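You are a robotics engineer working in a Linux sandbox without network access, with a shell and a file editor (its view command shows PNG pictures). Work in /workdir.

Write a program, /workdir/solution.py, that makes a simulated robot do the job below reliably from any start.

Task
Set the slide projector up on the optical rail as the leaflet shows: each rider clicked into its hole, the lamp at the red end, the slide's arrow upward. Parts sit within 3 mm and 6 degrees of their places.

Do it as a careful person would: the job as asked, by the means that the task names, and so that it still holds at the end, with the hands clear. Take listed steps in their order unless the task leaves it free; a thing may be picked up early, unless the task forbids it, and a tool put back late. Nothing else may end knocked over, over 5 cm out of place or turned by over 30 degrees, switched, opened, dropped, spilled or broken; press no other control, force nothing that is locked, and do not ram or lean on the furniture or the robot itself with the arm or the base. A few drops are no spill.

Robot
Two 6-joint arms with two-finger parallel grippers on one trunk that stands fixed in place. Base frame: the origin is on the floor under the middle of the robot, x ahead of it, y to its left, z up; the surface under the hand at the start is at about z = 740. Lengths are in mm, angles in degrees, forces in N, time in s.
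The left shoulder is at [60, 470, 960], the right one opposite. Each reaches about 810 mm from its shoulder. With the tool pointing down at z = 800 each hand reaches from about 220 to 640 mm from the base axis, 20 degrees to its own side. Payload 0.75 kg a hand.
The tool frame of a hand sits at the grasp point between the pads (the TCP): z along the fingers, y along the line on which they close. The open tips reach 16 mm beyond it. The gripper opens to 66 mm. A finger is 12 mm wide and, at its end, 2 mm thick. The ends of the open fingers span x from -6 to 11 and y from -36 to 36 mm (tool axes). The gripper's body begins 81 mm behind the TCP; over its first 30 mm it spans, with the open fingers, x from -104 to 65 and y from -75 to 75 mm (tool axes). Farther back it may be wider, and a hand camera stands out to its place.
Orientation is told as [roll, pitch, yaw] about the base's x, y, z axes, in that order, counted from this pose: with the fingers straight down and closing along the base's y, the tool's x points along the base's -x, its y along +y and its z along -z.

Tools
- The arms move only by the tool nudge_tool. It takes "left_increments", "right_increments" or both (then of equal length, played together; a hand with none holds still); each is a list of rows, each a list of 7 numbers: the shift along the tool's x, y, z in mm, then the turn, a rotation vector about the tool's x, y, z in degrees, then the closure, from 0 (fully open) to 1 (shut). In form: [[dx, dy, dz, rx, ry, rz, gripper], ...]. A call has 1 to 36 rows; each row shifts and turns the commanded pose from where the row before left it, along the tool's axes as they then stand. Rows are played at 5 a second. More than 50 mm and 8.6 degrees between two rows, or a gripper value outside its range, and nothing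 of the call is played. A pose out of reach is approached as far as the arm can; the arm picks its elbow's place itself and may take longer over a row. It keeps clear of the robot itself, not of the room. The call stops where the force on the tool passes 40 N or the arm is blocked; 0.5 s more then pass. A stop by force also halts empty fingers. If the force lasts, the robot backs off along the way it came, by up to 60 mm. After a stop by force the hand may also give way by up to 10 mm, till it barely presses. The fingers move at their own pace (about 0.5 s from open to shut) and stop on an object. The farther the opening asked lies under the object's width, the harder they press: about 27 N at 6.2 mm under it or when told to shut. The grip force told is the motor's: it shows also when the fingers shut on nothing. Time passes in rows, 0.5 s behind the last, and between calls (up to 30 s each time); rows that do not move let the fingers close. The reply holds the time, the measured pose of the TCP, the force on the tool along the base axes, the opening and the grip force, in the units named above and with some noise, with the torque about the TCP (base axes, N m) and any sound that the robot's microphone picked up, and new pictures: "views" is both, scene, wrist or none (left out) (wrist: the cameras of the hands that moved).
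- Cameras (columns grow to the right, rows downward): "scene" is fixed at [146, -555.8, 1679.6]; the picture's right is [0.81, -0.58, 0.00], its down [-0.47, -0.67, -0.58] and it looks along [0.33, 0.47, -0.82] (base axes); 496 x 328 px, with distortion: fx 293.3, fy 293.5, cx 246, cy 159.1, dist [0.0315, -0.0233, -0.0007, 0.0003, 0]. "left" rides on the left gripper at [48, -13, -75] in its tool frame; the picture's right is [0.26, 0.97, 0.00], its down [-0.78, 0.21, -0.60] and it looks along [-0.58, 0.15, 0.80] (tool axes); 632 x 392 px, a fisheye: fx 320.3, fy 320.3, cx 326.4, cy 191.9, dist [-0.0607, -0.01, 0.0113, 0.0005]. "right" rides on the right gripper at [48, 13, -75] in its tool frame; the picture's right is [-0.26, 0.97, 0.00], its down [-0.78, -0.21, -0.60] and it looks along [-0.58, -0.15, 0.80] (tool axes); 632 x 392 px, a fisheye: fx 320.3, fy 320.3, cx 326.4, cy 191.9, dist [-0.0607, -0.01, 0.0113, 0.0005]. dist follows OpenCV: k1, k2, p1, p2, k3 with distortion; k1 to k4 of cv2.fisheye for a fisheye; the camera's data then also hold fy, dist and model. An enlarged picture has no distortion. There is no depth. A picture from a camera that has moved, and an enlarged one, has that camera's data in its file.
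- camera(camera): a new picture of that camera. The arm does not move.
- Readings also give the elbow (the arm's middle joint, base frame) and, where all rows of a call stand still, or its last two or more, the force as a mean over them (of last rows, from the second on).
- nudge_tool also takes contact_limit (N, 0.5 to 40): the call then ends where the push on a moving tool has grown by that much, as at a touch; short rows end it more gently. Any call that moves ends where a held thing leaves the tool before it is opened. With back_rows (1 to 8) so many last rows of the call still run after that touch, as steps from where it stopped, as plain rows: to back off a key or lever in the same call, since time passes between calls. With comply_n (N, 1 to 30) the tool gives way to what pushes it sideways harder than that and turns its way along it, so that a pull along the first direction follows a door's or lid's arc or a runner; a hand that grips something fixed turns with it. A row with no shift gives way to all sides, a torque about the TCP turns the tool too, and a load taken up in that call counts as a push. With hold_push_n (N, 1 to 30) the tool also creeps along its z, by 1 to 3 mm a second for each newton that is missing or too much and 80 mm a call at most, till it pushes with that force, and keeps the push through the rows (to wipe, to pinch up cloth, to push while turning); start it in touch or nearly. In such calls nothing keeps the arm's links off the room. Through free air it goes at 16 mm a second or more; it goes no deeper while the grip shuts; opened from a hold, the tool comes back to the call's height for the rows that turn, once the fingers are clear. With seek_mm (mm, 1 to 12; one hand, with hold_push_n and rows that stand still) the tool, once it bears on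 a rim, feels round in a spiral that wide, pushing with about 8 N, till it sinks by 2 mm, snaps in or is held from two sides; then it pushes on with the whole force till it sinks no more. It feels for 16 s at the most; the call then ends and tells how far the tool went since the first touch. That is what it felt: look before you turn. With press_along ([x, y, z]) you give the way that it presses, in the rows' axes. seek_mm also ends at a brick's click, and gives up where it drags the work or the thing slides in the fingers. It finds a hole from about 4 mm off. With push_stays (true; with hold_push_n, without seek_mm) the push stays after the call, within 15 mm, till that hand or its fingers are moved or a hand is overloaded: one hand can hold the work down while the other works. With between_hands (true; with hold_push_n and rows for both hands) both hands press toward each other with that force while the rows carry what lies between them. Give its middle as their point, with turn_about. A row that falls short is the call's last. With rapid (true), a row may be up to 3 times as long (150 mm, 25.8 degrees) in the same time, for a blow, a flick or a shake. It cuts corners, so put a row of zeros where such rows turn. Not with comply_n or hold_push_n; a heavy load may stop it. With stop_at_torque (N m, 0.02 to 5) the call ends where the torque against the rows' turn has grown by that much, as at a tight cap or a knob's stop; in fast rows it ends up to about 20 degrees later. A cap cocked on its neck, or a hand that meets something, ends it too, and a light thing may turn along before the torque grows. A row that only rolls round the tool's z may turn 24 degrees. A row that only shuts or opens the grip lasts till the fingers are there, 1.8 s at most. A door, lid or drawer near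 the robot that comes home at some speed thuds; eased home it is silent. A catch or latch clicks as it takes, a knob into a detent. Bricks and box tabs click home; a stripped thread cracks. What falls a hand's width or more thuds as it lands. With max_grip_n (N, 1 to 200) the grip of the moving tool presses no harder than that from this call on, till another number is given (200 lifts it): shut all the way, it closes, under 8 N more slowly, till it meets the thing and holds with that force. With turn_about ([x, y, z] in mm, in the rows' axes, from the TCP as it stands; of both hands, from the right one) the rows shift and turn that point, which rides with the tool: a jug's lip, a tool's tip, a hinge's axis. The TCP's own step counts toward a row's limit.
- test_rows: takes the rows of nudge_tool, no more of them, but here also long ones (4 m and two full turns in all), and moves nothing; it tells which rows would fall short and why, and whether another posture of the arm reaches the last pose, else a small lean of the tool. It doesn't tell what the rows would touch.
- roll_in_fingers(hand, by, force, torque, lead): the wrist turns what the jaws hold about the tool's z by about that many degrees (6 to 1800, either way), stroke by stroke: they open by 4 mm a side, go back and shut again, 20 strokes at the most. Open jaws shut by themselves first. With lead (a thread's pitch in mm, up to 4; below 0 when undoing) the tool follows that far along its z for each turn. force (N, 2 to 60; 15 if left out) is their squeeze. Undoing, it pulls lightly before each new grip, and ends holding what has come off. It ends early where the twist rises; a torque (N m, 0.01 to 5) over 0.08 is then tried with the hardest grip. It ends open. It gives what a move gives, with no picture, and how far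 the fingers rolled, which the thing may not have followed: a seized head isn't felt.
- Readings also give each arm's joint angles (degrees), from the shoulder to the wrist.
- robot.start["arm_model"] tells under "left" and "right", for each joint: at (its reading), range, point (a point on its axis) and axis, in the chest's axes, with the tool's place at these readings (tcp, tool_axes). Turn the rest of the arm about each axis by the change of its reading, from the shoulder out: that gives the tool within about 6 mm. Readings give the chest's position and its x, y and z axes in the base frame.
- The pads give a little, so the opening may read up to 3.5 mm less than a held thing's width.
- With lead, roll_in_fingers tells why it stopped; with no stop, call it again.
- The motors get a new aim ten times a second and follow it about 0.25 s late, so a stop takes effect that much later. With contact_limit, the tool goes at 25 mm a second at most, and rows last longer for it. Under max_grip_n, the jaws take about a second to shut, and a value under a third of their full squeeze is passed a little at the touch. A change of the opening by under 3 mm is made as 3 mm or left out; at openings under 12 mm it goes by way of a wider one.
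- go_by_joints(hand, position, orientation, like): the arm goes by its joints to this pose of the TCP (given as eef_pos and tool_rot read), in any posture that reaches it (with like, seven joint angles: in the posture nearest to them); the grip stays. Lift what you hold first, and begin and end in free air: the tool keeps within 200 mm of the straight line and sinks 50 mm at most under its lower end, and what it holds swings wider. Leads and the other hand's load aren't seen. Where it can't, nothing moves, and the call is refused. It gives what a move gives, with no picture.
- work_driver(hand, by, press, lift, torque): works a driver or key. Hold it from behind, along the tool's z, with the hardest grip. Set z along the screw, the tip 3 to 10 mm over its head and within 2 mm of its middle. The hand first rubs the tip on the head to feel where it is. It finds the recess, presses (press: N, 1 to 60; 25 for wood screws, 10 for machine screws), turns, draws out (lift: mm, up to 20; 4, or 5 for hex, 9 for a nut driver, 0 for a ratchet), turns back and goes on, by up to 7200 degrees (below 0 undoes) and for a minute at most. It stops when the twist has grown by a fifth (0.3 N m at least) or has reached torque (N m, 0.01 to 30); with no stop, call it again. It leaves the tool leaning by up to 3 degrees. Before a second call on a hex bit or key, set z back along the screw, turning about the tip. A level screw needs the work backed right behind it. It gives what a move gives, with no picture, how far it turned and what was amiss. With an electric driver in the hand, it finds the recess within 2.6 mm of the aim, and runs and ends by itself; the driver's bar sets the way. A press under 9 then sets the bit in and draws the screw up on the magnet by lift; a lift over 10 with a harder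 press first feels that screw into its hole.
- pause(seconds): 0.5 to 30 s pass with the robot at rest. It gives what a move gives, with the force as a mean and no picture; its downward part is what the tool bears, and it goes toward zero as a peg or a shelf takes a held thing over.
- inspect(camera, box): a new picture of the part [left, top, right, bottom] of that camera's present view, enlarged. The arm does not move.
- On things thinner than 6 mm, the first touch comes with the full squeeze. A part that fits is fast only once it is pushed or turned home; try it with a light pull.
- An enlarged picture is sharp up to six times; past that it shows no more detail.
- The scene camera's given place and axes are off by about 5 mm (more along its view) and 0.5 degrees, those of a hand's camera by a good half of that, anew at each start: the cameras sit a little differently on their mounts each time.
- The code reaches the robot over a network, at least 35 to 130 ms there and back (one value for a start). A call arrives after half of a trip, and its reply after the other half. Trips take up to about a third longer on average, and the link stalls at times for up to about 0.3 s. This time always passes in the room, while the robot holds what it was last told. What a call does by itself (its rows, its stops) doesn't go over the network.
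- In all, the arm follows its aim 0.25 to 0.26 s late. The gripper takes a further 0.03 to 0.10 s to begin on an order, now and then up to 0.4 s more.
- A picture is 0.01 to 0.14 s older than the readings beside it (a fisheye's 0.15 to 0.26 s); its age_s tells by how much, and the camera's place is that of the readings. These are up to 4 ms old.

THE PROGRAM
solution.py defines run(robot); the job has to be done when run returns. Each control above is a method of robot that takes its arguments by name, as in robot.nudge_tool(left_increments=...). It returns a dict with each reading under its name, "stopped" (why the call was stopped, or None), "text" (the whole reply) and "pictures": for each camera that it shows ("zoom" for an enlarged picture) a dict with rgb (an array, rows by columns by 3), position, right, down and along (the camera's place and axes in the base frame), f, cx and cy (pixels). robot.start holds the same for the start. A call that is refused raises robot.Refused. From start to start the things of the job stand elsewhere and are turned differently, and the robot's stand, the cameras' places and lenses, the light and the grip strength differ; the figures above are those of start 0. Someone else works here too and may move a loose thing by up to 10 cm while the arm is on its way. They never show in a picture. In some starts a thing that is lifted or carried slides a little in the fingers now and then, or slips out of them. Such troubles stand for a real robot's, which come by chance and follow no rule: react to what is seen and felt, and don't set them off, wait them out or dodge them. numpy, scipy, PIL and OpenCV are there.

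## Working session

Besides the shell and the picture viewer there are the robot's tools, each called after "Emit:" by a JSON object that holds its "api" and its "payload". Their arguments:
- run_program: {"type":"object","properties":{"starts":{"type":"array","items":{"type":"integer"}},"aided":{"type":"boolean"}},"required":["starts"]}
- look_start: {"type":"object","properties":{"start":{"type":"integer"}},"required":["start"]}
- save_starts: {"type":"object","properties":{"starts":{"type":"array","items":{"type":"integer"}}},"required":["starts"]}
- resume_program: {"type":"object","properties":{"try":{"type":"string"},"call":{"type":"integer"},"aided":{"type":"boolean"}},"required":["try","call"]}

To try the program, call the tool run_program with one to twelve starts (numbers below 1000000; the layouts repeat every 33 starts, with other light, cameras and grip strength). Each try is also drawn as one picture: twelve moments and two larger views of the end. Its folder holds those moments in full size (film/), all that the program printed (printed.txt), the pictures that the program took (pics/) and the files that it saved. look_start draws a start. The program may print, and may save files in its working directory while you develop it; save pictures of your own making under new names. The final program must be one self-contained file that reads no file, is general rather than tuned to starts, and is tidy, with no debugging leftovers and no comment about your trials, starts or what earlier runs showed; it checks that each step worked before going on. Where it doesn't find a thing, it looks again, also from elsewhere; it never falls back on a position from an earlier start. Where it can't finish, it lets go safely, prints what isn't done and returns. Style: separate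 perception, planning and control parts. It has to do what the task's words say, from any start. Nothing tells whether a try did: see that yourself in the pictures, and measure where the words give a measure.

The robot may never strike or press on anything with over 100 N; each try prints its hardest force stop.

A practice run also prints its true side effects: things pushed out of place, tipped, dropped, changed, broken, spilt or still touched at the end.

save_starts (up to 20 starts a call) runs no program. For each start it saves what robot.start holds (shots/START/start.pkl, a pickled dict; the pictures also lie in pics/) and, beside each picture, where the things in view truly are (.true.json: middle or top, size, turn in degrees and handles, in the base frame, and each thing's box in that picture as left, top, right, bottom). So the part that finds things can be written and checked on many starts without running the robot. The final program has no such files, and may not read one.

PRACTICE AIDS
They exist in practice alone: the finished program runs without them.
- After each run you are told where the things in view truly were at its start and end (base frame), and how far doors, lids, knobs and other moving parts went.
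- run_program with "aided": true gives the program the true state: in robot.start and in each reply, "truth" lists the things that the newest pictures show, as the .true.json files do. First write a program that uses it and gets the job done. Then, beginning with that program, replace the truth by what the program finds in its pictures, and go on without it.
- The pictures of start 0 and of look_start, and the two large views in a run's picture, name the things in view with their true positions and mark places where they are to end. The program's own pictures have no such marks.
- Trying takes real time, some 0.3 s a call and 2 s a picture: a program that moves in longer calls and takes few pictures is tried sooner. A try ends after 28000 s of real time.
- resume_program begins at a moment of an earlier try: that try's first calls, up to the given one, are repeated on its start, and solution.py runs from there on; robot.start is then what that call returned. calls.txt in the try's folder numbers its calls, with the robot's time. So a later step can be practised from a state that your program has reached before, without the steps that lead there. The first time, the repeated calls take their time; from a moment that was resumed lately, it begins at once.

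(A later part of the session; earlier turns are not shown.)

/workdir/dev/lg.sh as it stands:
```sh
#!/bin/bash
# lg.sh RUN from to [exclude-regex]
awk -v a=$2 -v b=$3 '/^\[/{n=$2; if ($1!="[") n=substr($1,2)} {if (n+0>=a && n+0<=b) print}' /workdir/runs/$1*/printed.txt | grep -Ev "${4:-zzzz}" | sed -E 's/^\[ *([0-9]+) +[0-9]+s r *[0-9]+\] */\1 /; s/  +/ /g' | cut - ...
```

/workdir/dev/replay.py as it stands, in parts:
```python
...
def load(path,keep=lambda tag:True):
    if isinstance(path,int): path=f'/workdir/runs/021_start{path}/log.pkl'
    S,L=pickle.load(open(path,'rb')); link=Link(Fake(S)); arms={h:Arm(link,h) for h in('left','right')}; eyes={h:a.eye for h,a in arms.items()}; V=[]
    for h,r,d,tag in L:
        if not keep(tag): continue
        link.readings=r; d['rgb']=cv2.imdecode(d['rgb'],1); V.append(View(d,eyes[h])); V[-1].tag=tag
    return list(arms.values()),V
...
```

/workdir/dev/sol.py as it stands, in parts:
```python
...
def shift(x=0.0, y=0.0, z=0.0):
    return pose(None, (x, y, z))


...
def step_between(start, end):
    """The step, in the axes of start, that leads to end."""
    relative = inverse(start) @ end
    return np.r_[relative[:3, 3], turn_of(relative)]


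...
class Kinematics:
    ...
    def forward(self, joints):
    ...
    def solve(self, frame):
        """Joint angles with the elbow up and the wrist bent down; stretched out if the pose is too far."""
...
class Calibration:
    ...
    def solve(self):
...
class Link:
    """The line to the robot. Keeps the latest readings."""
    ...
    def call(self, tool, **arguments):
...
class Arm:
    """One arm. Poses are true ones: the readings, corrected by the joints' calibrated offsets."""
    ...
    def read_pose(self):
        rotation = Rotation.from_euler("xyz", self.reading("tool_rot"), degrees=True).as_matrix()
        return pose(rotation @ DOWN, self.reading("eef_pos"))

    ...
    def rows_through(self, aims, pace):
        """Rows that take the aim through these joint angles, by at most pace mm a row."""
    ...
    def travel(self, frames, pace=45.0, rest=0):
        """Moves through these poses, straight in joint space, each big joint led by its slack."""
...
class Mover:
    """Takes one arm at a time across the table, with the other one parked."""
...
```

```bash
cd /workdir/dev && W=170 ./lg.sh 023_start99 500 560 "travel|fingers "
```

```text
502 match #502 yellow filter sup 0.84 n 59 col 0.84 [ 1.7 -1.6 0.9 0.3 -0. -0. ]
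504 inch z814.2 [ 0.9 -0.1 0.3] F [-7.6 -0.8 0.6]
505 inch z801.6 [-0.8 1.6 0.2] F [1.6 0.2 2.3]
506 inch z792.9 [-0.1 -0.9 -0.1] F [ 1.4 -0.1 1.7]
507 inch z788.1 [-0.4 0.4 -0.3] F [2. 1.1 1.2]
508 gripped 48.9 pad [-0.5 -0.4 41.7]
509 inch z754.3 [ 0.6 -0.5 -0.7] F [-7.5 -0.4 -0.5]
510 inch z762.9 [ 1. -0.2 0.2] F [-1.2 0. -2.9]
511 inch z771.6 [-0.8 0.1 -3.1] F [ 1.4 0. -3.9]
512 match #512 yellow filter sup 0.72 n 67 col 0.93 [-0.1 0.1 0.9 0.2 0. -0. ]
512 plan yellow filter [572.3 432.9 794.4] held 0.8 left pinch 1 slant 16 q [ -2 43 72 17 68 -93] -> yellow filter at station 1 left pinch 1 slant 15 q [ 51 35 76 12 59 -
514 match #514 yellow filter sup 0.73 n 66 col 0.97 [ 0.4 -0.2 -0.7 -0.4 0.4 0. ]
514 match #514 assembly sup 0.74 n 460 [-0.5 0.5 0.2 -0.2 -0. -0. ]
514 match #514 assembly sup 0.85 n 57 [-2.8 0.6 -0.2 0.5 -1.7 0.3]
516 match #516 yellow filter sup 0.63 n 67 col 0.93 [-0.2 0.1 0.6 -0.2 -0.3 -0.2]
516 match #516 assembly sup 0.63 n 57 [ 0.3 -0.1 0.6 0. -0.2 0.1]
517 inch z864.7 [-0.6 0.8 -0.5] F [ 3. -4.4 0.7]
518 inch z862.2 [ 0.5 -0.6 1. ] F [ 2. -2.7 0.6]
519 inch z861.0 [ 0.5 -0.7 2.1] F [-1.4 1.5 0.2]
520 inch z860.4 [ 0.1 -0.8 2.1] F [-4. 4.4 0.2]
521 inch z860.1 [ 0.2 -0.8 -0. ] F [-5.5 5.7 -0.8]
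522 inch z859.9 [ 0.7 -0.5 0.5] F [-4. 5.8 -1.5]
523 inch z859.8 [0.2 0.1 0.2] F [ 4.4 -4.2 -0.9]
524 inch z855.2 [-1.6 2. -1.1] F [ 3.5 -4.7 1. ]
525 inch z851.7 [-0.2 0.1 0.4] F [ 1.7 -3. 2.8]
525 offer IN [-0.2 0.1 28.9] F [ 1.7 -3. 2.8]
526 inch z844.1 [-0.7 -1.5 1.2] F [-4.6 5.9 1.6]
527 inch z837.3 [ 0.8 -1.6 1.9] F [ 0.8 -2.2 4.7]
528 inch z831.2 [-0.1 -0.7 1.3] F [-3.9 2.8 2.2]
529 inch z824.5 [ 1.2 -3.1 6.4] F [ 2.6 -4.6 11.5]
530 lean 8 [369.6 25.2 830.8] F [-2.5 2.5 9.2]
531 lean 12 [369.4 25.4 830.1] F [-0.8 0.7 12. ]
532 lean 14 [369. 25.4 829.4] F [ 0.2 -1.6 14.2]
533 lean 2 [368.7 25.7 829. ] F [-1.1 0.5 4.8]
533 home [ 0.2 -2.7 5.9] F [-1.1 0.5 4.8]
536 match #536 assembly sup 0.69 n 465 [ 0. 2. 0.3 0. 0.1 -0.3]
536 match #536 assembly sup 0.80 n 67 [-1.6 0.2 0.1 0.2 -0.8 -0.2]
536 match #536 yellow filter sup 0.82 n 37 col 0.75 [ 0.6 -0.1 6.7 0.9 -0.5 -1.4]
536 PUT yellow filter [369.1 25.5 854.2] tilt 1
536 TROUBLE the yellow filter at station 1 is not home
Trying again: the yellow filter at station 1 is not home.
536 plan yellow filter [369.1 25.5 854.2] 0.8 right pinch 1 slant 15 q [ 56 42 60 8 65 -34] -> yellow filter at station 1 right pinch 1 slant 15 q [ 55 43 60 9 65 -37]
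539 match #539 yellow filter sup 0.62 n 68 col 0.82 [-1.1 -0.7 0.7 1.1 0.1 0.3]
539 match #539 yellow filter sup 0.62 n 68 col 0.81 [-1.1 -0.7 0.7 1. 0.1 0.4]
539 TROUBLE the yellow filter is not where it was
Trying again: the yellow filter is not where it was.
542 recognise #542 yellow filter 0.72 [424.6 9.3 764.5] tilt 0
542 recognise #542 yellow filter 0.72 [411.6 14.6 801.6] tilt 13
542 recognise #542 yellow filter 0.74 [396.7 18.9 824.4] tilt 13
542 match #542 yellow filter sup 0.90 n 39 col 0.60 [-1.5 -1.4 1.2 0.1 -0.3 0.1]
542 PUT yellow filter [367.7 27.3 855.4] tilt 1
542 plan yellow filter [367.7 27.3 855.4] 0.8 left pinch 1 slant 16 q [ 52 33 77 11 58 -46] -> yellow filter at station 1 left pinch 1 slant 15 q [ 52 34 76 11 59 -44]
544 match #544 yellow filter sup 0.85 n 38 col 0.87 [ 1.4 1.1 -1.1 0.2 -1.2 -0.1]
546 inch z897.2 [-0.1 -3.3 2.2] F [-4.7 7.3 0. ]
547 inch z884.7 [-0.6 1.4 -1.9] F [ 1.4 -1.6 1.8]
548 inch z876.1 [ 1.2 -2.5 1.8] F [-4.1 6.2 -0.5]
549 inch z871.3 [-0.9 0.8 -0.3] F [ 4.3 -4.1 0.4]
550 gripped 49.1 pad [-0.8 -0.9 41.7]
551 inch z837.0 [ 0.5 -1. 0.9] F [-6.9 7.6 -2.2]
552 inch z845.7 [ 0. 0. -7.1] F [ 4.3 -6.6 -3.4]
553 inch z854.4 [ 1.9 -0.2 2.7] F [ 0.5 -1.1 -4.6]
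554 match #554 yellow filter sup 0.56 n 68 col 0.21 [-1.2 0.5 2.6 1.7 -0.8 1.2]
554 match #554 yellow filter sup 0.57 n 67 col 0.21 [-1.4 0.4 3. 1.8 -1. 1.2]
557 inch z751.2 [-3.3 5.8 -9.4] F [-1.8 0. 4.4]
558 inch z744.2 [-2.5 5.2 -4.1] F [-5.2 4.2 3.8]
559 inch z739.2 [ 1.2 1.4 -0.4] F [-4.9 3.6 2.7]
```

```bash
cd /workdir/dev && cat ov.py rp.py; cat ../src/30_ground.py | head -60
```

```text
"""ov.py RUN[_startS] n1,n2,.. scale cols : overlay of the fits on the program's pictures -> tmp/a.png"""
import sys,glob; from mont import *
d=glob.glob(f'/workdir/runs/{sys.argv[1]}*')[0]; ns=[int(n) for n in sys.argv[2].split(',')]
sc=float(sys.argv[3]) if len(sys.argv)>3 else .8; cols=int(sys.argv[4]) if len(sys.argv)>4 else 3
log=pickle.load(open(d+'/log.pkl','rb'))[1]
views=[e[1] for e in log if e[0]=='view']
pics=[f for f in sorted(glob.glob(d+'/pics/*.png'),key=lambda f:int(f.split('/')[-1].split('_')[0])) if not f.split('/')[-1].startswith('000')]
assert len(views)==len(pics),(len(views),len(pics))
ims=[]
for n in ns:
    raw=n<0; n=abs(n)
    im=cv2.imread(pics[views.index(n)]); k=640/im.shape[1]
    im=cv2.resize(im,None,fx=k,fy=k,interpolation=cv2.INTER_CUBIC if k>1 else cv2.INTER_AREA)
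    for j,e in enumerate([e for e in log if e[0]=='draw' and e[1]==n and not raw]):
        c=[(0,255,0),(0,0,255),(255,0,255),(0,255,255),(255,255,0)][j%5]
        for p,t in zip(e[2],e[3]):
            a,b=((p-t+.5)*k-.5)*16,((p+t+.5)*k-.5)*16
            cv2.line(im,tuple(map(int,a)),tuple(map(int,b)),c,1,cv2.LINE_AA,4)
    cv2.putText(im,str(n),(5,22),0,.7,(0,255,255),2); ims.append(im)
cv2.imwrite('/workdir/tmp/a.png',mont(ims,min(cols,len(ims)),sc))
"""replay of hook logs"""
from replay import *
class Run:
    def __init__(s,pat):
        s.d=glob.glob(f'/workdir/runs/{pat}*')[0]; s.start,s.log=pickle.load(open(s.d+'/log.pkl','rb'))
        s.link=Link(Fake(s.start)); s.arms={h:Arm(s.link,h) for h in('left','right')}
        s.views={e[1]:e for e in s.log if e[0]=='view'}
        pics=[f for f in sorted(glob.glob(s.d+'/pics/*.png'),key=lambda f:int(f.split('/')[-1].split('_')[0])) if not f.split('/')[-1].startswith('000')]
        s.pics=dict(zip(s.views,pics))
    def view(s,n):
        _,_,h,r,d,o,g=s.views[n]; a=s.arms[h]; s.link.readings=r; a.offsets=o; a.eye.grey=g
        return View(dict(d,rgb=cv2.imread(s.pics[n])[...,::-1]),a.eye)
    def matches(s,n):
        R=[]
        for e in s.log:
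            if e[0]=='match' and e[1]==n:
                if isinstance(e[2],str): sh=next(k.shape for k in KINDS.values() if k.name==e[2])
                else: sh=Shape([]); sh.low,sh.high,sh.edges=e[2][0],e[2][1],e[2][2].astype(float)
                O=[]
                for l,h,g in e[5]: o=Shape([]); o.low,o.high=l,h; O.append((o,g))
                R.append(types.SimpleNamespace(shape=sh,frame=e[3],spread=e[4],others=O,fit=e[6],support=e[7],name=e[2] if isinstance(e[2],str) else 'assembly'))
        return R
def overlay(v,items,k=1,box=None,gain=1):
    im=np.clip(v.rgb[...,::-1]*float(gain),0,255).astype(np.uint8); o=np.zeros(2)
    if box: im=im[box[1]:box[3],box[0]:box[2]]; o=np.array(box[:2])
    im=cv2.resize(im,None,fx=k,fy=k,interpolation=cv2.INTER_CUBIC); B=inverse(v.camera)
    for j,(sh,F,O) in enumerate(items):
        _,px,n,sp=visible_edges(v,sh,B@F,[(a,B@b) for a,b in O]); c=[(0,255,0),(0,0,255),(255,0,255),(0,255,255)][j%4]
        for p,t in zip(px-o,n[:,::-1]*[-1,1]*np.maximum(sp[:,None]*.15,.5)):
            a,b=((p-t+.5)*k-.5)*16,((p+t+.5)*k-.5)*16; cv2.line(im,tuple(map(int,a)),tuple(map(int,b)),c,1,cv2.LINE_AA,4)
    return im
np.set_printoptions(precision=2,suppress=True,linewidth=200)
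class Grid:
    """Square cells over the part of the table that the arms can get near."""

    LOW, HIGH = np.array([100.0, -860.0]), np.array([940.0, 860.0])

    def __init__(self, cell):
        self.cell = cell
        self.places = np.stack(np.meshgrid(*map(np.arange, self.LOW, self.HIGH, (cell, cell)), indexing="ij"), -1)
        self.size = np.array(self.places.shape[:2])

    def points(self, height):
        return np.dstack([self.places, np.full(self.size, height)])

    def at(self, image, points):
        spots = np.clip(np.rint((np.asarray(points)[..., :2] - self.LOW) / self.cell), 0, self.size - 1).astype(int)
        return image[spots[..., 0], spots[..., 1]]

    def paint(self, image, points, value):
        """Fills the convex outline of these points."""
        spots = (np.reshape(points, (-1, np.shape(points)[-1]))[:, :2] - self.LOW)[:, ::-1] / self.cell
        cv2.fillConvexPoly(image, cv2.convexHull(np.rint(16 * spots).astype(np.int32)), float(value), shift=4)
        return image

    def disc(self, radius):
        span = np.arange(-int(radius / self.cell), int(radius / self.cell) + 1) * self.cell
        return (np.hypot(span, span[:, None]) <= radius).astype(np.uint8)


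GROUND = Grid(4.0)


# Colours as log brightness, red over green and green over blue, counted from the table's: middle and tolerance.
COLOURS = {
    "table": ((-0.05, 0, 0), (0.35, 0.02, 0.03)),
    "wood": ((-0.1, 0.23, 0.33), (0.5, 0.1, 0.14)),
    "grey": ((-0.4, 0.05, 0), (0.5, 0.05, 0.08)),
    "black": ((-1.4, 0.05, 0), (0.7, 0.15, 0.2)),
    "white": ((0.25, 0.06, 0.045), (0.45, 0.04, 0.04)),
    "green": ((-0.9, -0.5, 0.17), (0.8, 0.35, 0.15)),
    "blue": ((-0.7, -0.25, -0.5), (0.5, 0.35, 0.3)),
    "yellow": ((-0.3, 0.27, 1.3), (0.7, 0.14, 0.65)),
    "orange": ((-0.4, 0.66, 0.85), (0.6, 0.22, 0.42)),
    "red": ((-0.6, 0.9, 0.1), (0.7, 0.5, 0.25)),
}


def likeness(colours, name):
    """Near 1 where the colours are of this name, near 0 elsewhere."""
    middle, tolerance = COLOURS[name]
    squares = np.square((colours - middle) / tolerance)
    return 1 / (1 + dot(squares, np.square(squares)))


def table_colour(views, height):
    """The commonest nearly grey colour on the table in front of the robot."""
    points = GROUND.points(height)[::4, ::4]
    points = points[(abs(points[..., 0] - 500) < 220) & (abs(points[..., 1]) < 620)]
    samples = [view.sample(view.colours, apply(inverse(view.camera), points)) for view in views]
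    colours = np.vstack([colours[seen & (abs(colours[:, 1:]).max(1) < 0.2) & (abs(colours[:, 0] - 5) < 0.45)]
                         for colours, seen in samples] + [views[0].eye.grey])
```

```bash
cd /workdir/dev && python3 ov.py 023_start99 514,516,-536,539,-544,-554 0.75 3
```

```text
(no output)
```

View /workdir/tmp/a.png

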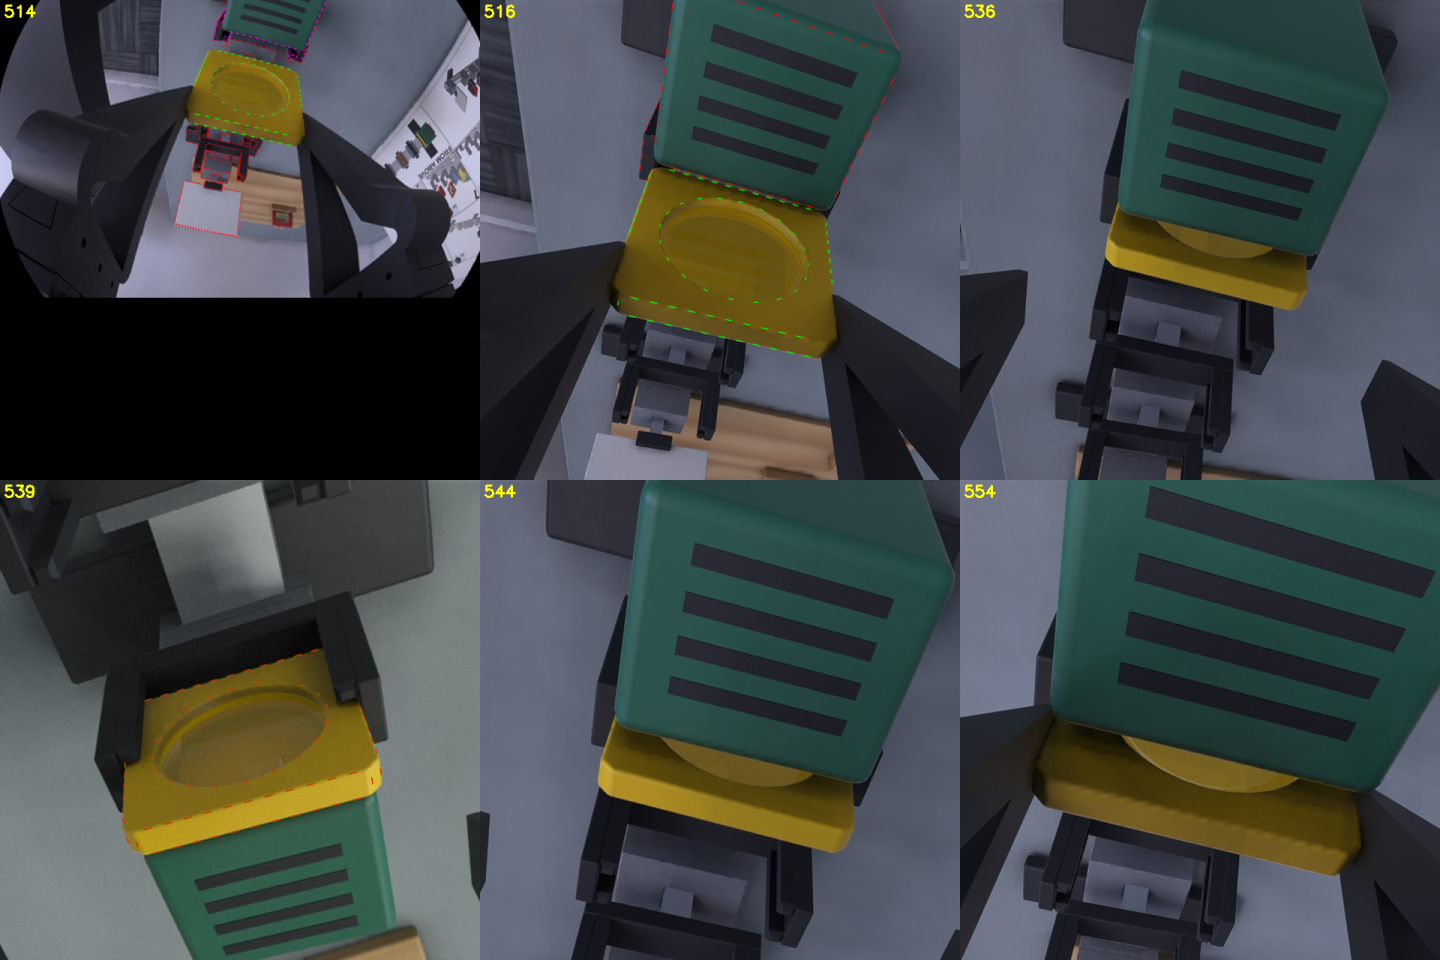

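```bash
cd /workdir/runs && for s in 022_start5 023_start99 023_start100 023_start103 023_start108; do echo == $s; grep -E "offer|  home|PUT.*(filter|lens|slide)|plan (yellow|blue|slide|red).*held" $s/printed.txt | sed -E 's/^\[ *([0-9]+) +[0-9]+s r *[0-9]+\] */\1 /; s/  +/ /g' | awk '/plan (yellow|blue|slide|red)/{f=1} f' | sed -E 's/plan ([a-z ]+) \[.*-> /plan /' | cut -c1-130; done
```

```text
== 022_start5
806 plan yellow filter at station 1 left pinch 1 slant 14 q [ 57 42 62 -7 88 146]
== 023_start99
512 plan yellow filter at station 1 left pinch 1 slant 15 q [ 51 35 76 12 59 -45]
525 offer IN [-0.2 0.1 28.9] F [ 1.7 -3. 2.8]
533 home [ 0.2 -2.7 5.9] F [-1.1 0.5 4.8]
536 PUT yellow filter [369.1 25.5 854.2] tilt 1
542 PUT yellow filter [367.7 27.3 855.4] tilt 1
616 plan blue lens at station 2 right pinch 1 slant 9 q [ 54 39 67 6 67 -38]
624 offer IN [-0.6 -1.1 27.2] F [4.1 4.3 0.7]
630 home [ 0. -0.9 0.4] F [-4.5 -4.2 0.4]
== 023_start100
685 plan yellow filter at station 1 left pinch 1 slant 14 q [ 57 40 66 -8 85 149]
695 offer IN [-1.4 1.6 24. ] F [-3.1 4.9 2.3]
702 home [ 1.1 -5.5 10.9] F [-1.7 3.4 2.6]
782 plan blue lens at station 2 right pinch 1 slant 16 q [ 57 42 62 10 63 -36]
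792 offer IN [-0.6 -3. 20.4] F [1.5 1.4 1.6]
797 home [-0.4 -0.1 0.3] F [-3.1 -5. 0. ]
800 PUT blue lens [350.8 33. 846.6] tilt 0 blue lens at station 2 [-0.2 0.6 -0.7 0.3 0.1 0. ] 
812 plan slide at station 3 right pinch 1 slant 8 q [ 55 37 70 5 66 -37]
824 offer IN [-0.4 -0.3 28.2] F [2.3 3.8 1.2]
831 home [-0.3 0.7 0.2] F [0.6 0. 3.6]
834 PUT slide [350.6 -19.2 847.3] tilt 0 slide at station 3 [ 0.2 0.2 -0. -0.2 0.1 -0.4] 
846 plan red lens at station 4 right pinch 1 slant 8 q [ 51 28 86 7 61 -42]
855 offer IN [ 0.7 -1. 28.8] F [1.5 1.5 2.2]
861 home [-0.3 0.2 0.1] F [-3.5 -3.1 -0.5]
864 PUT red lens [350.7 -83. 847.3] tilt 0 red lens at station 4 [ 0.4 -0.3 -0. -0. -0.3 0. ] 
886 offer MISS [ 2.6 -1.9 20.4] F [0.8 0.3 7.5]
896 offer MISS [ 1.6 -2.5 19.4] F [-2.2 3.6 9.8]
908 offer MISS [ 2.4 -0.2 19.8] F [-2.1 1.6 2. ]
921 offer IN [-0.1 -0.5 14.7] F [-0.5 -2.8 1.7]
925 home [-0.1 0.5 -0.4] F [ 4.7 -5.7 -3.4]
== 023_start103
464 plan yellow filter at station 1 left pinch 1 slant 15 q [ 53 30 84 5 51 -13]
476 offer IN [-1.9 1.3 28.2] F [ 0.4 -1.8 4. ]
483 home [ 0.1 -0.7 -0.1] F [ 2.6 -4.1 3.5]
486 PUT yellow filter [370.9 44.2 847.1] tilt 1 yellow filter at station 1 [ 0.6 -0.2 0.8 -0.1 -0.7 -0.1] 
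499 plan blue lens at station 2 right pinch 1 slant 16 q [ 50 48 50 15 77 -69]
509 offer IN [ 0.8 -0.3 29. ] F [7.1 7.1 0.5]
517 home [-0.3 0.2 -0.8] F [-2.3 -2.1 3.5]
520 PUT blue lens [389.3 4.9 845.6] tilt 0 blue lens at station 2 [-0.2 0.2 -0.7 -0.1 0.2 -0.2] 
532 plan slide at station 3 right pinch 1 slant 8 q [ 48 44 57 8 76 -70]
541 offer IN [-0.1 0.2 28.7] F [6.1 4.8 0.4]
548 home [-0.7 -0.1 -0.5] F [0.1 0.5 6.1]
551 PUT slide [412.5 -41.3 846.3] tilt 0 slide at station 3 [ 0.1 0.1 0. 0.2 0.3 -0.1] 
563 plan red lens at station 4 right pinch 1 slant 8 q [ 42 40 65 8 73 -77]
571 offer IN [ 0.7 -0.3 28.8] F [2. 2.3 2.6]
577 home [-0.6 0. -0.6] F [-1.3 0.2 2.9]
580 PUT red lens [440.5 -98.8 846. ] tilt 0 red lens at station 4 [ 0. 0.1 -0.3 0.3 0.1 -0.2] 
== 023_start108
537 plan yellow filter at station 1 left pinch 1 slant 15 q [ 52 31 82 11 55 -42]
548 offer IN [-1.3 0.1 24.1] F [-1.9 0.7 4.5]
554 home [-0.8 -1.1 -0.7] F [-4. 4.8 0.7]
557 PUT yellow filter [354.5 34.2 845.3] tilt 1 yellow filter at station 1 [ 0.3 -0.2 -0.6 -0.3 0.7 0.2] 
570 plan blue lens at station 2 right pinch 1 slant 8 q [ 55 40 66 6 69 -38]
580 offer IN [ 0. -2.9 22.8] F [-0.1 -0.5 1. ]
586 home [-0.8 -1.4 -0.5] F [-1.5 -2.4 -1.2]
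589 PUT blue lens [354.5 -7.1 845.6] tilt 0 blue lens at station 2 [-0.3 0.6 -0.3 0.5 0. 0. ] 
601 plan slide at station 3 right pinch 1 slant 8 q [ 52 32 80 6 63 -41]
612 offer IN [-2. -3.4 25.1] F [-1.9 -1.3 0.5]
618 home [-1.4 -1.6 0.6] F [-2.8 -2.9 -0.6]
621 PUT slide [356.1 -58.5 846.2] tilt 0 slide at station 3 [ 0.3 -0. 0.3 0. -0.1 0.3] 
633 plan red lens at station 4 right pinch 1 slant 8 q [ 47 24 93 7 58 -48]
642 offer IN [ 0.1 1.6 28.6] F [-3.4 -4.5 -1.3]
648 home [-0.9 -1.6 0.4] F [0.8 0.5 0. ]
651 PUT red lens [ 357.2 -120.6 845.9] tilt 0 red lens at station 4 [ 0.4 -0.2 0. 0. -0.3 0.1] 
```

```bash
cd /workdir/dev && W=140 ./lg.sh 023_start100 685 708 "travel|fingers "; echo; W=140 ./lg.sh 023_start103 474 484 "travel|fingers "; echo;  W=140 ./lg.sh 023_start108 546 555 "travel|fingers "; python3 ov.py 023_start100 687,689,-705,706 0.75 2 || grep -n "#70[0-9]" ../runs/023_start100/printed.txt | head
```

```text
685 match #685 yellow filter sup 0.77 n 68 col 0.93 [ 0.1 -1. 0.8 0. 0.5 0.2]
685 plan yellow filter [525.1 426.7 799.7] held 0.4 left pinch 1 slant 14 q [ 11 35 85 -15 65 109] -> yellow filter at station 1 left pinch 
687 match #687 yellow filter sup 0.71 n 68 col 0.87 [-0.4 0. -1. -0. -0.6 -0.4]
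687 match #687 assembly sup 0.65 n 180 [-1.5 1.1 -0.7 0.2 -1.2 -0.8]
687 match #687 assembly sup 0.66 n 131 [ 0.1 -0.1 0.2 -0.1 -0.9 -0.4]
689 match #689 yellow filter sup 0.66 n 68 col 0.82 [ 0.4 -0.1 0.5 -0.1 -0.1 0.6]
689 match #689 assembly sup 0.77 n 116 [ 0. -0.2 0.6 -0.3 0.2 0.2]
690 inch z864.6 [0.5 0.1 1.5] F [ 4.5 -8.7 0.2]
691 inch z862.1 [ 1. -1. 1.4] F [ 3.7 -6.3 0.8]
692 inch z860.7 [ 0.1 0.4 -0.8] F [ 4.9 -8.2 0.4]
693 inch z854.4 [0.5 0.1 2.9] F [ 5.5 -6.2 0.7]
694 inch z850.9 [ 0.2 -0.2 1.5] F [ 3.3 -6.5 1.8]
695 lean 10 [348.3 79.9 846.4] F [-3.1 4.9 2.3]
695 offer IN [-1.4 1.6 24. ] F [-3.1 4.9 2.3]
696 inch z838.4 [ 0.5 -1. 0.9] F [-4.1 6.5 3.2]
697 inch z831.3 [ 0.1 -2.4 2.9] F [ 0.9 -5.2 10.7]
698 inch z826.2 [ 0.2 -4.4 7.1] F [ 0.5 -5.2 15.8]
699 lean 8 [350.3 73.4 833.3] F [-1.2 1.9 8.4]
700 lean 12 [350.2 73.1 833.1] F [-3.6 5.5 12.4]
701 lean 14 [350.3 72.8 832.9] F [-3.2 4.3 13.5]
702 lean 2 [350.8 72.8 833.4] F [-1.7 3.4 2.6]
702 home [ 1.1 -5.5 10.9] F [-1.7 3.4 2.6]
703 inch z845.4 [ 1.7 -1. -2.5] F [-5.9 10.3 -2. ]
704 inch z862.4 [ 1.4 -1.6 -0.1] F [-0.1 1.5 -4.1]
706 match #706 yellow filter sup 0.54 n 69 col 0.81 [-1.4 1.1 -0.2 1.8 1.3 -1.3]
706 match #706 assembly sup 0.32 n 120 [ 0.8 0.1 -0. 0. 0. 0.1]
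706 TROUBLE the lamp is not where it was
Trying again: the lamp is not where it was.

474 inch z853.6 [-0.4 0.3 -0.9] F [-2.2 3. 1. ]
475 inch z850.1 [-0.3 -0.8 1.6] F [-2.8 3.8 2.5]
476 lean 10 [367.9 46.9 849.8] F [ 0.4 -1.8 4. ]
476 offer IN [-1.9 1.3 28.2] F [ 0.4 -1.8 4. ]
477 inch z841.8 [ 0.6 -1.7 4.6] F [-3.9 4.1 2.6]
478 inch z838.4 [-0.6 0.4 0.3] F [ 3.1 -5. 6.2]
479 inch z830.7 [-0.3 0.3 1.4] F [ 1.7 -3. 5.9]
480 inch z824.1 [ 0.3 -0.5 0. ] F [ 0.3 -0.6 4.7]
481 inch z820.6 [ 0.2 -0.6 1. ] F [-1.4 1.6 6.3]
482 lean 8 [370.1 45. 821.4] F [ 2.8 -3.5 5.4]
483 lean 2 [369.8 44.9 821.5] F [ 2.6 -4.1 3.5]
483 home [ 0.1 -0.7 -0.1] F [ 2.6 -4.1 3.5]

546 inch z853.1 [-0.6 0.1 -0.1] F [ 2.2 -1.2 1.1]
547 inch z849.6 [-0.3 -1. 1.4] F [ 1.9 -2.5 3.4]
548 lean 10 [353.7 34.5 845.2] F [-1.9 0.7 4.5]
548 offer IN [-1.3 0.1 24.1] F [-1.9 0.7 4.5]
549 inch z837.2 [-0.6 -0.4 1.3] F [-3. 3.1 3.4]
550 inch z830.5 [ 0.8 -0.5 2.6] F [-3.6 4.1 4.1]
551 inch z825.1 [-0.7 -0.6 -0.6] F [ 1.4 -4.9 4.8]
552 inch z820.1 [-0.4 -1. 2.6] F [-0.8 -0.1 4.9]
553 lean 8 [354.5 33.7 820.6] F [-2.7 3.8 5.1]
554 lean 2 [354.2 33.3 820.4] F [-4. 4.8 0.7]
554 home [-0.8 -1.1 -0.7] F [-4. 4.8 0.7]
952:[ 706 1034s r1273]     match #706 yellow filter sup 0.54 n 69 col 0.81 [-1.4  1.1 -0.2  1.8  1.3 -1.3]
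953:[ 706 1034s r1273]     match #706 assembly sup 0.32 n 120  [ 0.8  0.1 -0.   0.   0.   0.1]Traceback (most recent call last):
  File "/workdir/dev/ov.py", line 12, in <module>
    im=cv2.imread(pics[views.index(n)]); k=640/im.shape[1]
                       ~~~~~~~~~~~^^^
ValueError: 705 is not in list
```

```bash
cd /workdir/dev && W=200 ./lg.sh 023_start104 286 312 "fingers "; W=200 ./lg.sh 023_start104 366 376 "fingers "
```

```text
286 travel [-1.1 -4.5 9.1] 0.8 slack [0.14, 0.8, 0.34]
287 match #287 lamp sup 0.79 n 185 col 0.59 [-1.9 1.7 -0.4 -0.1 0.2 1.5]
288 travel [-6.1 -3.6 23. ] 1.1 slack [0.14, 0.8, 0.34]
289 inch z782.6 [-14. -3.3 33.3] F [-0.6 -7.4 4.1]
290 inch z772.3 [-21.9 -3.3 43.6] F [-1.9 -7.3 3.6]
291 inch z765.2 [-27.4 -3.3 50.7] F [-1.8 -6.9 3.2]
292 inch z761.2 [-30.5 -3.2 54.6] F [-0.8 -6.7 3.7]
295 travel [-80.7 29.2 232.8] 2.9 slack [0.14, 0.8, 0.34]
295 plan lamp [321.7 6. 766.4] 3.1 left pinch 1 slant 53 q [ 82 49 89 -68 58 129] -> lamp at station 1 left pinch 1 slant -38 q [ 51 56 44 -24 109 -40]
297 travel [-204.4 461.4 48.2] 171.7 slack [0.14, 0.8, 0.34]
298 travel [16.4 11.9 31.8] 3.5 slack [0.12, 0.66, 0.45]
299 match #299 lamp sup 0.83 n 190 col 0.58 [-1.1 -1.9 0.7 0.2 1. -0.3]
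300 travel [17. 19.6 37.9] 5.0 slack [0.12, 0.66, 0.45]
301 inch z778.2 [ 7. 20.3 46. ] F [-1.3 7.6 4.2]
302 inch z770.1 [-3.2 20.2 54. ] F [-0.7 6.2 5.1]
303 inch z764.5 [-10.3 20.2 59.6] F [-0.2 6.6 4.8]
304 inch z761.4 [-14.2 20.2 62.7] F [-0.6 6.8 4.6]
307 travel [ 48.8 -25.9 76.8] 2.7 slack [0.24, 0.66, 0.45]
307 plan lamp [321. 4. 766.1] 3.2 right pinch 2 slant -37 q [ 79 45 85 -48 52 -71] -> lamp at station 1 right pinch 2 slant 52 q [ 51 57 48 49 41 -67]
308 travel [ -58.8 -419.6 -141.8] 68.0 slack [0.24, 0.66, 0.45]
310 travel [-110.9 46.4 314.7] 6.0 slack [0.14, 0.8, 0.34]
311 match #311 lamp sup 0.37 n 180 col 0.06 [ 0.8 1. 9.8 0.4 -2.6 1.9]
311 match #311 lamp sup 0.38 n 166 col 0.05 [ -4.4 28.5 -57.6 -1.2 0.6 -4.6]
311 TROUBLE the lamp is not where it was
Trying again: the lamp is not where it was.
366 inch z797.0 [-253.5 -162.8 104.3] F [ 0.1 -3.4 -0.2]
368 inch z788.3 [-257.5 -178.2 87.5] F [-0.2 6.1 1.5]
369 inch z783.4 [-242.5 -216.6 65.9] F [-1.4 6.8 1.6]
375 travel [ 91.7 -14.9 130.9] 21.5 slack [0.12, 0.6, 0.27]
375 plan holder [523.9 317.6 782.4] 1.3 left pinch 2 slant 14 q [ 13 32 91 17 57 -92] -> holder at station 2 left pinch 2 slant 15 q [ 45 32 85 13 53 -52]
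375 plan holder [534.2 384.9 784.5] 0.5 left pinch 0 slant 15 q [ 11 31 100 -3 34 6] -> holder at station 2 left pinch 0 slant 15 q [ 51 38 80 -14 54 59]
376 travel [-190.6 -342.3 158.2] 100.3 slack [0.12, 0.6, 0.27]
```

```bash
cd /workdir/dev && W=200 ./lg.sh 023_start104 0 290 | grep -E "travel" | awk '{gsub(/[\[\]]/," "); if ($3*$3+$4*$4+$5*$5>100 || $6>3) print}' | head -20; grep surveyed ../runs/023_start104/printed.txt | cut -c1-250
```

```text
176 travel   2.3 2.4 -11.7  1.5 slack  0.14, 0.61, 0.46 
286 travel  -1.1 -4.5 9.1  0.8 slack  0.14, 0.8, 0.34 
288 travel  -6.1 -3.6 23.   1.1 slack  0.14, 0.8, 0.34 
[  69  133s r 155] surveyed [array([-1.3, -0.1,  0.6,  0.2,  3.5, -2.6]), array([ 0. ,  0. , -0.1,  2.6, -0.8, -2.1])] 739.1 lost []
```

```bash
cd /workdir && sed -n 284,300p runs/023_start104/calls.txt | cut -c1-330; W=200 dev/lg.sh 023_start104 283 286 "fingers "; ls runs/023_start104
```

```text
284 417.1 s nudge_tool
285 423.2 s nudge_tool
286 429.3 s nudge_tool
287 429.4 s inspect
288 431.0 s nudge_tool
289 431.8 s nudge_tool
290 432.6 s nudge_tool
291 433.5 s nudge_tool
292 434.3 s nudge_tool
293 435.7 s nudge_tool
294 437.1 s nudge_tool
295 442.2 s nudge_tool
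296 445.8 s nudge_tool
297 446.6 s nudge_tool
298 452.9 s nudge_tool
299 453.1 s inspect
300 455.6 s nudge_tool
284 travel [ 2. 1.2 -7.6] 1.2 slack [0.12, 0.66, 0.45]
284 plan lamp [321.2 4.2 768.1] 3.1 right pinch 1 slant -38 q [ 78 46 86 -50 51 -68] -> lamp at station 1 right pinch 1 slant 52 q [ 52 60 44 48 41 -66]
285 travel [ 0.2 -0.7 0.1] 0.3 slack [0.12, 0.66, 0.45]
286 travel [-1.1 -4.5 9.1] 0.8 slack [0.14, 0.8, 0.34]
calls.txt
film
film.png
log.pkl
pics
printed.txt
scene.pkl
solution.py
```

```bash
cd /workdir && cat mk.sh build.sh
cat > dev/t24.py <<'E'

np.set_printoptions(precision=1, suppress=True, linewidth=200)
import pickle
def run(robot):
    link = Link(robot); arms = [Arm(link, 'left'), Arm(link, 'right')]
    for a in arms: a.travel([a.links.forward(Mover.PARK)])
    a = arms[1]
    def test(F):
        st = step_between(a.links.forward(a.aim), F)
        return robot.test_rows(right_increments=[[*st.tolist(), 0.0]])
    G = a.links.forward(np.array([78,46,86,-52,52,-66.]))
    a.travel([shift(z=130) @ G], rest=1)
    r = test(G); print({k: v for k, v in r.items() if k != 'pictures'})
    r = test(shift(z=120) @ G); print({k: v for k, v in r.items() if k != 'pictures'})
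    out = []
    for x in (-100, -60, -30, 0, 20, 40, 60, 80):
        row = []
        for z in (100, 80, 60, 40, 20, 0):
            r = test(shift(x=x, z=z) @ G); out.append((x, z, r['text'])); row.append('ok' if 'short' not in r['text'].replace('none would fall short', '') else 'X')
        print(x, row)
    pickle.dump(out, open('out.pkl', 'wb'))
    rows = a.rows_through([a.links.solve(shift(x=-60, z=50) @ G)], 20)
    r = link.call('nudge_tool', right_increments=rows); print(r['text'][:700]); print(r['stopped'], [k for k in r])
    print(a.read_pose[:3,3], a.links.forward(a.aim)[:3,3])
    r = link.call('nudge_tool', right_increments=[[0,0,-30,0,0,0,0]]); print(r['text'][:200]);  print(a.read_pose[:3,3])
E
cat dev/sol.py dev/t24.py > solution.py
```

```text
#!/bin/bash
cd /workdir; ./build.sh; cat dev/sol.py dev/hooks.py > solution.py
#!/bin/bash
cd /workdir; python3 - <<'P'
import glob
open('dev/sol.py','w').write('\n\n'.join(open(f).read().rstrip()+'\n' for f in sorted(glob.glob('src/*.py'))))
P
```

Emit:
{"api": "run_program", "payload": {"starts": [104], "aided": true}}

```text
start 104: the program ran to its end; ended at 19 s after 55 calls; force stops 0; side effects: none; picture: runs/024_start104/film.png
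truly, at the start (base frame, mm): optical rail middle [425.0, 5.0, 757.0], turned -91.0 degrees; green lamp house middle [357.0, 420.0, 784.0], turned -90.0 degrees; black mount holder middle [547.0, 374.0, 787.0], turned -97.0 degrees; black mount holder middle [553.0, -227.0, 787.0], turned -90.0 degrees; white screen middle [538.0, -382.0, 805.0], turned -90.0 degrees; yellow filter middle [557.0, 453.0, 774.0], turned -97.0 degrees; blue condenser lens middle [363.0, -382.0, 774.0], turned -90.0 degrees; orange arrow slide middle [363.0, -302.0, 774.0], turned -90.0 degrees; red projection lens middle [513.0, -302.0, 774.0], turned -90.0 degrees; grey rider middle [302.0, 158.0, 759.0], turned -51.0 degrees; grey rider middle [383.0, 302.0, 768.0], turned -85.0 degrees; grey rider middle [309.0, 350.0, 768.0], turned -14.0 degrees; grey rider middle [289.0, -130.0, 759.0], turned 99.0 degrees; grey rider middle [454.0, -245.0, 768.0], turned -101.0 degrees; left optics parts board middle [448.0, 387.0, 753.0], turned -97.0 degrees; right optics parts board middle [453.0, -302.0, 753.0], turned -90.0 degrees
truly, at the end (base frame, mm): optical rail middle [425.0, 5.0, 757.0], turned -91.0 degrees; green lamp house middle [357.0, 420.0, 784.0], turned -90.0 degrees; black mount holder middle [537.0, 299.0, 787.0], turned -97.0 degrees; black mount holder middle [547.0, 374.0, 787.0], turned -97.0 degrees; black mount holder middle [553.0, -227.0, 787.0], turned -90.0 degrees; white screen middle [538.0, -382.0, 805.0], turned -90.0 degrees; yellow filter middle [557.0, 453.0, 774.0], turned -97.0 degrees; blue condenser lens middle [363.0, -382.0, 774.0], turned -90.0 degrees; orange arrow slide middle [363.0, -302.0, 774.0], turned -90.0 degrees; red projection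 lens middle [513.0, -302.0, 774.0], turned -90.0 degrees; grey rider middle [302.0, 158.0, 759.0], turned -51.0 degrees; grey rider middle [383.0, 302.0, 768.0], turned -85.0 degrees; grey rider middle [309.0, 350.0, 768.0], turned -14.0 degrees; grey rider middle [289.0, -130.0, 759.0], turned 99.0 degrees; grey rider middle [454.0, -245.0, 768.0], turned -101.0 degrees; left optics parts board middle [448.0, 387.0, 753.0], turned -97.0 degrees
32.0, 44.0, 38.0], 'yaw': -85.0, 'tilt': 0, 'foot_top_z': [749.0, 787.0]}, {'name': 'grey rider', 'centre': [309.0, 350.0, 768.0], 'size': [32.0, 44.0, 38.0], 'yaw': -14.0, 'tilt': 0, 'foot_top_z': [749.0, 787.0]}, {'name': 'grey rider', 'centre': [289.0, -130.0, 759.0], 'size': [32.0, 44.0, 38.0], 'yaw': 99.0, 'tilt': 0, 'foot_top_z': [740.0, 778.0]}, {'name': 'grey rider', 'centre': [454.0, -245.0, 768.0], 'size': [32.0, 44.0, 38.0], 'yaw': -101.0, 'tilt': 0, 'foot_top_z': [749.0, 787.0]}, {'name': 'left optics parts board', 'centre': [448.0, 387.0, 753.0], 'size': [250.0, 320.0, 27.0], 'yaw': -97.0, 'tilt': 0, 'foot_top_z': [740.0, 767.0]}, {'name': 'right optics parts board', 'centre': [453.0, -302.0, 753.0], 'size': [250.0, 320.0, 27.0], 'yaw': -90.0, 'tilt': 0, 'foot_top_z': [740.0, 767.0]}]}
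-100 ['ok', 'ok', 'ok', 'X', 'X', 'X']
-60 ['ok', 'ok', 'ok', 'X', 'X', 'X']
-30 ['ok', 'ok', 'ok', 'X', 'X', 'X']
0 ['ok', 'ok', 'ok', 'X', 'X', 'X']
20 ['ok', 'ok', 'ok', 'X', 'X', 'X']
40 ['ok', 'ok', 'ok', 'X', 'X', 'X']
60 ['ok', 'ok', 'ok', 'ok', 'X', 'X']
80 ['ok', 'ok', 'ok', 'ok', 'ok', 'ok']
time_s: 18.1
left_eef_pos: [332.9, 412.4, 1087.9]
left_tool_rot: [0.0, 14.4, -11.9]
left_ft_force: [3.9, -1.4, 1.0]
left_moment: [-0.08, -0.11, 0.02]
left_grip_width: 66.0
left_grasp_force: 0.0
left_joint angles: [11.9, -5.8, 0.0, 92.6, 0.0, 107.6, 0.0]
left_elbow: [88.0, 463.8, 1263.9]
right_eef_pos: [229.8, 1.0, 828.0]
right_tool_rot: [-1.8, 40.0, 177.9]
right_ft_force: [-0.3, 1.5, 1.2]
right_moment: [-0.11, -0.01, -0.13]
right_grip_width: 66.0
right_grasp_force: 0.1
right_joint angles: [85.0, 37.7, 0.0, 89.0, -48.1, 59.4, -65.8]
right_elbow: [79.9, -240.0, 1161.0]
right joints allow a turn about the tool's z of: [10.0, -10.0]
chest position: [-0.1, 0.0, 960.0]
chest axes: [[1.0, 0.0, 0.0]
None ['stopped', 'text', 'time_s', 'left_eef_pos', 'left_tool_rot', 'left_ft_force', 'left_moment', 'left_grip_width', 'left_grasp_force', 'left_joint angles', 'left_elbow', 'right_eef_pos', 'right_tool_rot', 'right_ft_force', 'right_moment', 'right_grip_width', 'right_grasp_force', 'right_joint angles', 'right_elbow', "right joints allow a turn about the tool's z of", 'chest position', 'chest axes', 'truth', 'pictures']
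[229.8   1.  828. ] [226.6  -0.2 820.5]
time_s: 18.9
left_eef_pos: [332.9, 412.4, 1087.9]
left_tool_rot: [0.0, 14.4, -11.9]
left_ft_force: [4.1, -0.2, -0.1]
left_moment: [-0.07, -0.12, 0.02]
left_grip_width: 66.0
left_grasp_force: 0.1
left_
[209.7  -1.5 836.1]
```

```bash
cd /workdir && cut -c1-700 runs/024_start104/printed.txt | head -2; python3 - <<'E'
import pickle
o=pickle.load(open('runs/024_start104/out.pkl','rb'))
for x,z,t in o:
    if x in(-100,0,60): print(x,z,t[:260].replace('\n',' | '))
E
```

```text
{'stopped': None, 'text': "right hand would fall short: row 1 (row 1: the arm would meet the robot's body; short by 50.0 mm and 0.0 degrees; no clear posture reaches the last pose from here; it does with the tool turned by [0.0, 30.0, 1.0] degrees about the base axes)", 'right hand would fall short': "row 1 (row 1: the arm would meet the robot's body; short by 50.0 mm and 0.0 degrees; no clear posture reaches the last pose from here; it does with the tool turned by [0.0, 30.0, 1.0] degrees about the base axes)", 'truth': [{'name': 'optical rail', 'centre': [425.0, 5.0, 757.0], 'size': [329.0, 120.0, 34.0], 'yaw': -91.0, 'tilt': 0, 'foot_top_z': [740.0, 774.0]}, {'name': 'green lamp house', '
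{'stopped': None, 'text': 'every row is in reach', 'every row is in reach': '', 'truth': [{'name': 'optical rail', 'centre': [425.0, 5.0, 757.0], 'size': [329.0, 120.0, 34.0], 'yaw': -91.0, 'tilt': 0, 'foot_top_z': [740.0, 774.0]}, {'name': 'green lamp house', 'centre': [357.0, 420.0, 784.0], 'size': [54.0, 60.0, 92.0], 'yaw': -90.0, 'tilt': 90, 'foot_top_z': [747.0, 820.0]}, {'name': 'black mount holder', 'centre': [547.0, 374.0, 787.0], 'size': [14.0, 60.0, 76.0], 'yaw': -97.0, 'tilt': 0, 'foot_top_z': [749.0, 825.0]}, {'name': 'black mount holder', 'centre': [553.0, -227.0, 787.0], 'size': [14.0, 60.0, 76.0], 'yaw': -90.0, 'tilt': 0, 'foot_top_z': [749.0, 825.0]}, {'name': 'white screen',
-100 100 every row is in reach
-100 80 every row is in reach
-100 60 every row is in reach
-100 40 right hand would fall short: row 1 (row 1: the arm would meet the robot's body; short by 20.0 mm and 0.0 degrees; no clear posture reaches the last pose from here)
-100 20 right hand would fall short: row 1 (row 1: the arm would meet the robot's body; short by 44.0 mm and 0.0 degrees; no clear posture reaches the last pose from here)
-100 0 right hand would fall short: row 1 (row 1: the arm would meet the robot's body; short by 66.0 mm and 0.0 degrees; no clear posture reaches the last pose from here)
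0 100 every row is in reach
0 80 every row is in reach
0 60 every row is in reach
0 40 right hand would fall short: row 1 (row 1: the arm would meet the robot's body; short by 11.0 mm and 0.0 degrees; no clear posture reaches the last pose from here; it does with the tool turned by [-8.0, 11.0, -6.0] degrees about the base axes)
0 20 right hand would fall short: row 1 (row 1: the arm would meet the robot's body; short by 32.0 mm and 0.0 degrees; no clear posture reaches the last pose from here; it does with the tool turned by [0.0, 15.0, 1.0] degrees about the base axes)
0 0 right hand would fall short: row 1 (row 1: the arm would meet the robot's body; short by 50.0 mm and 0.0 degrees; no clear posture reaches the last pose from here; it does with the tool turned by [0.0, 30.0, 1.0] degrees about the base axes)
60 100 every row is in reach
60 80 every row is in reach
60 60 every row is in reach
60 40 every row is in reach
60 20 right hand would fall short: row 1 (row 1: the arm would meet the robot's body; short by 24.0 mm and 0.0 degrees; another posture of the arm reaches the last pose)
60 0 right hand would fall short: row 1 (row 1: the arm would meet the robot's body; short by 50.0 mm and 0.0 degrees; another posture of the arm reaches the last pose)
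```

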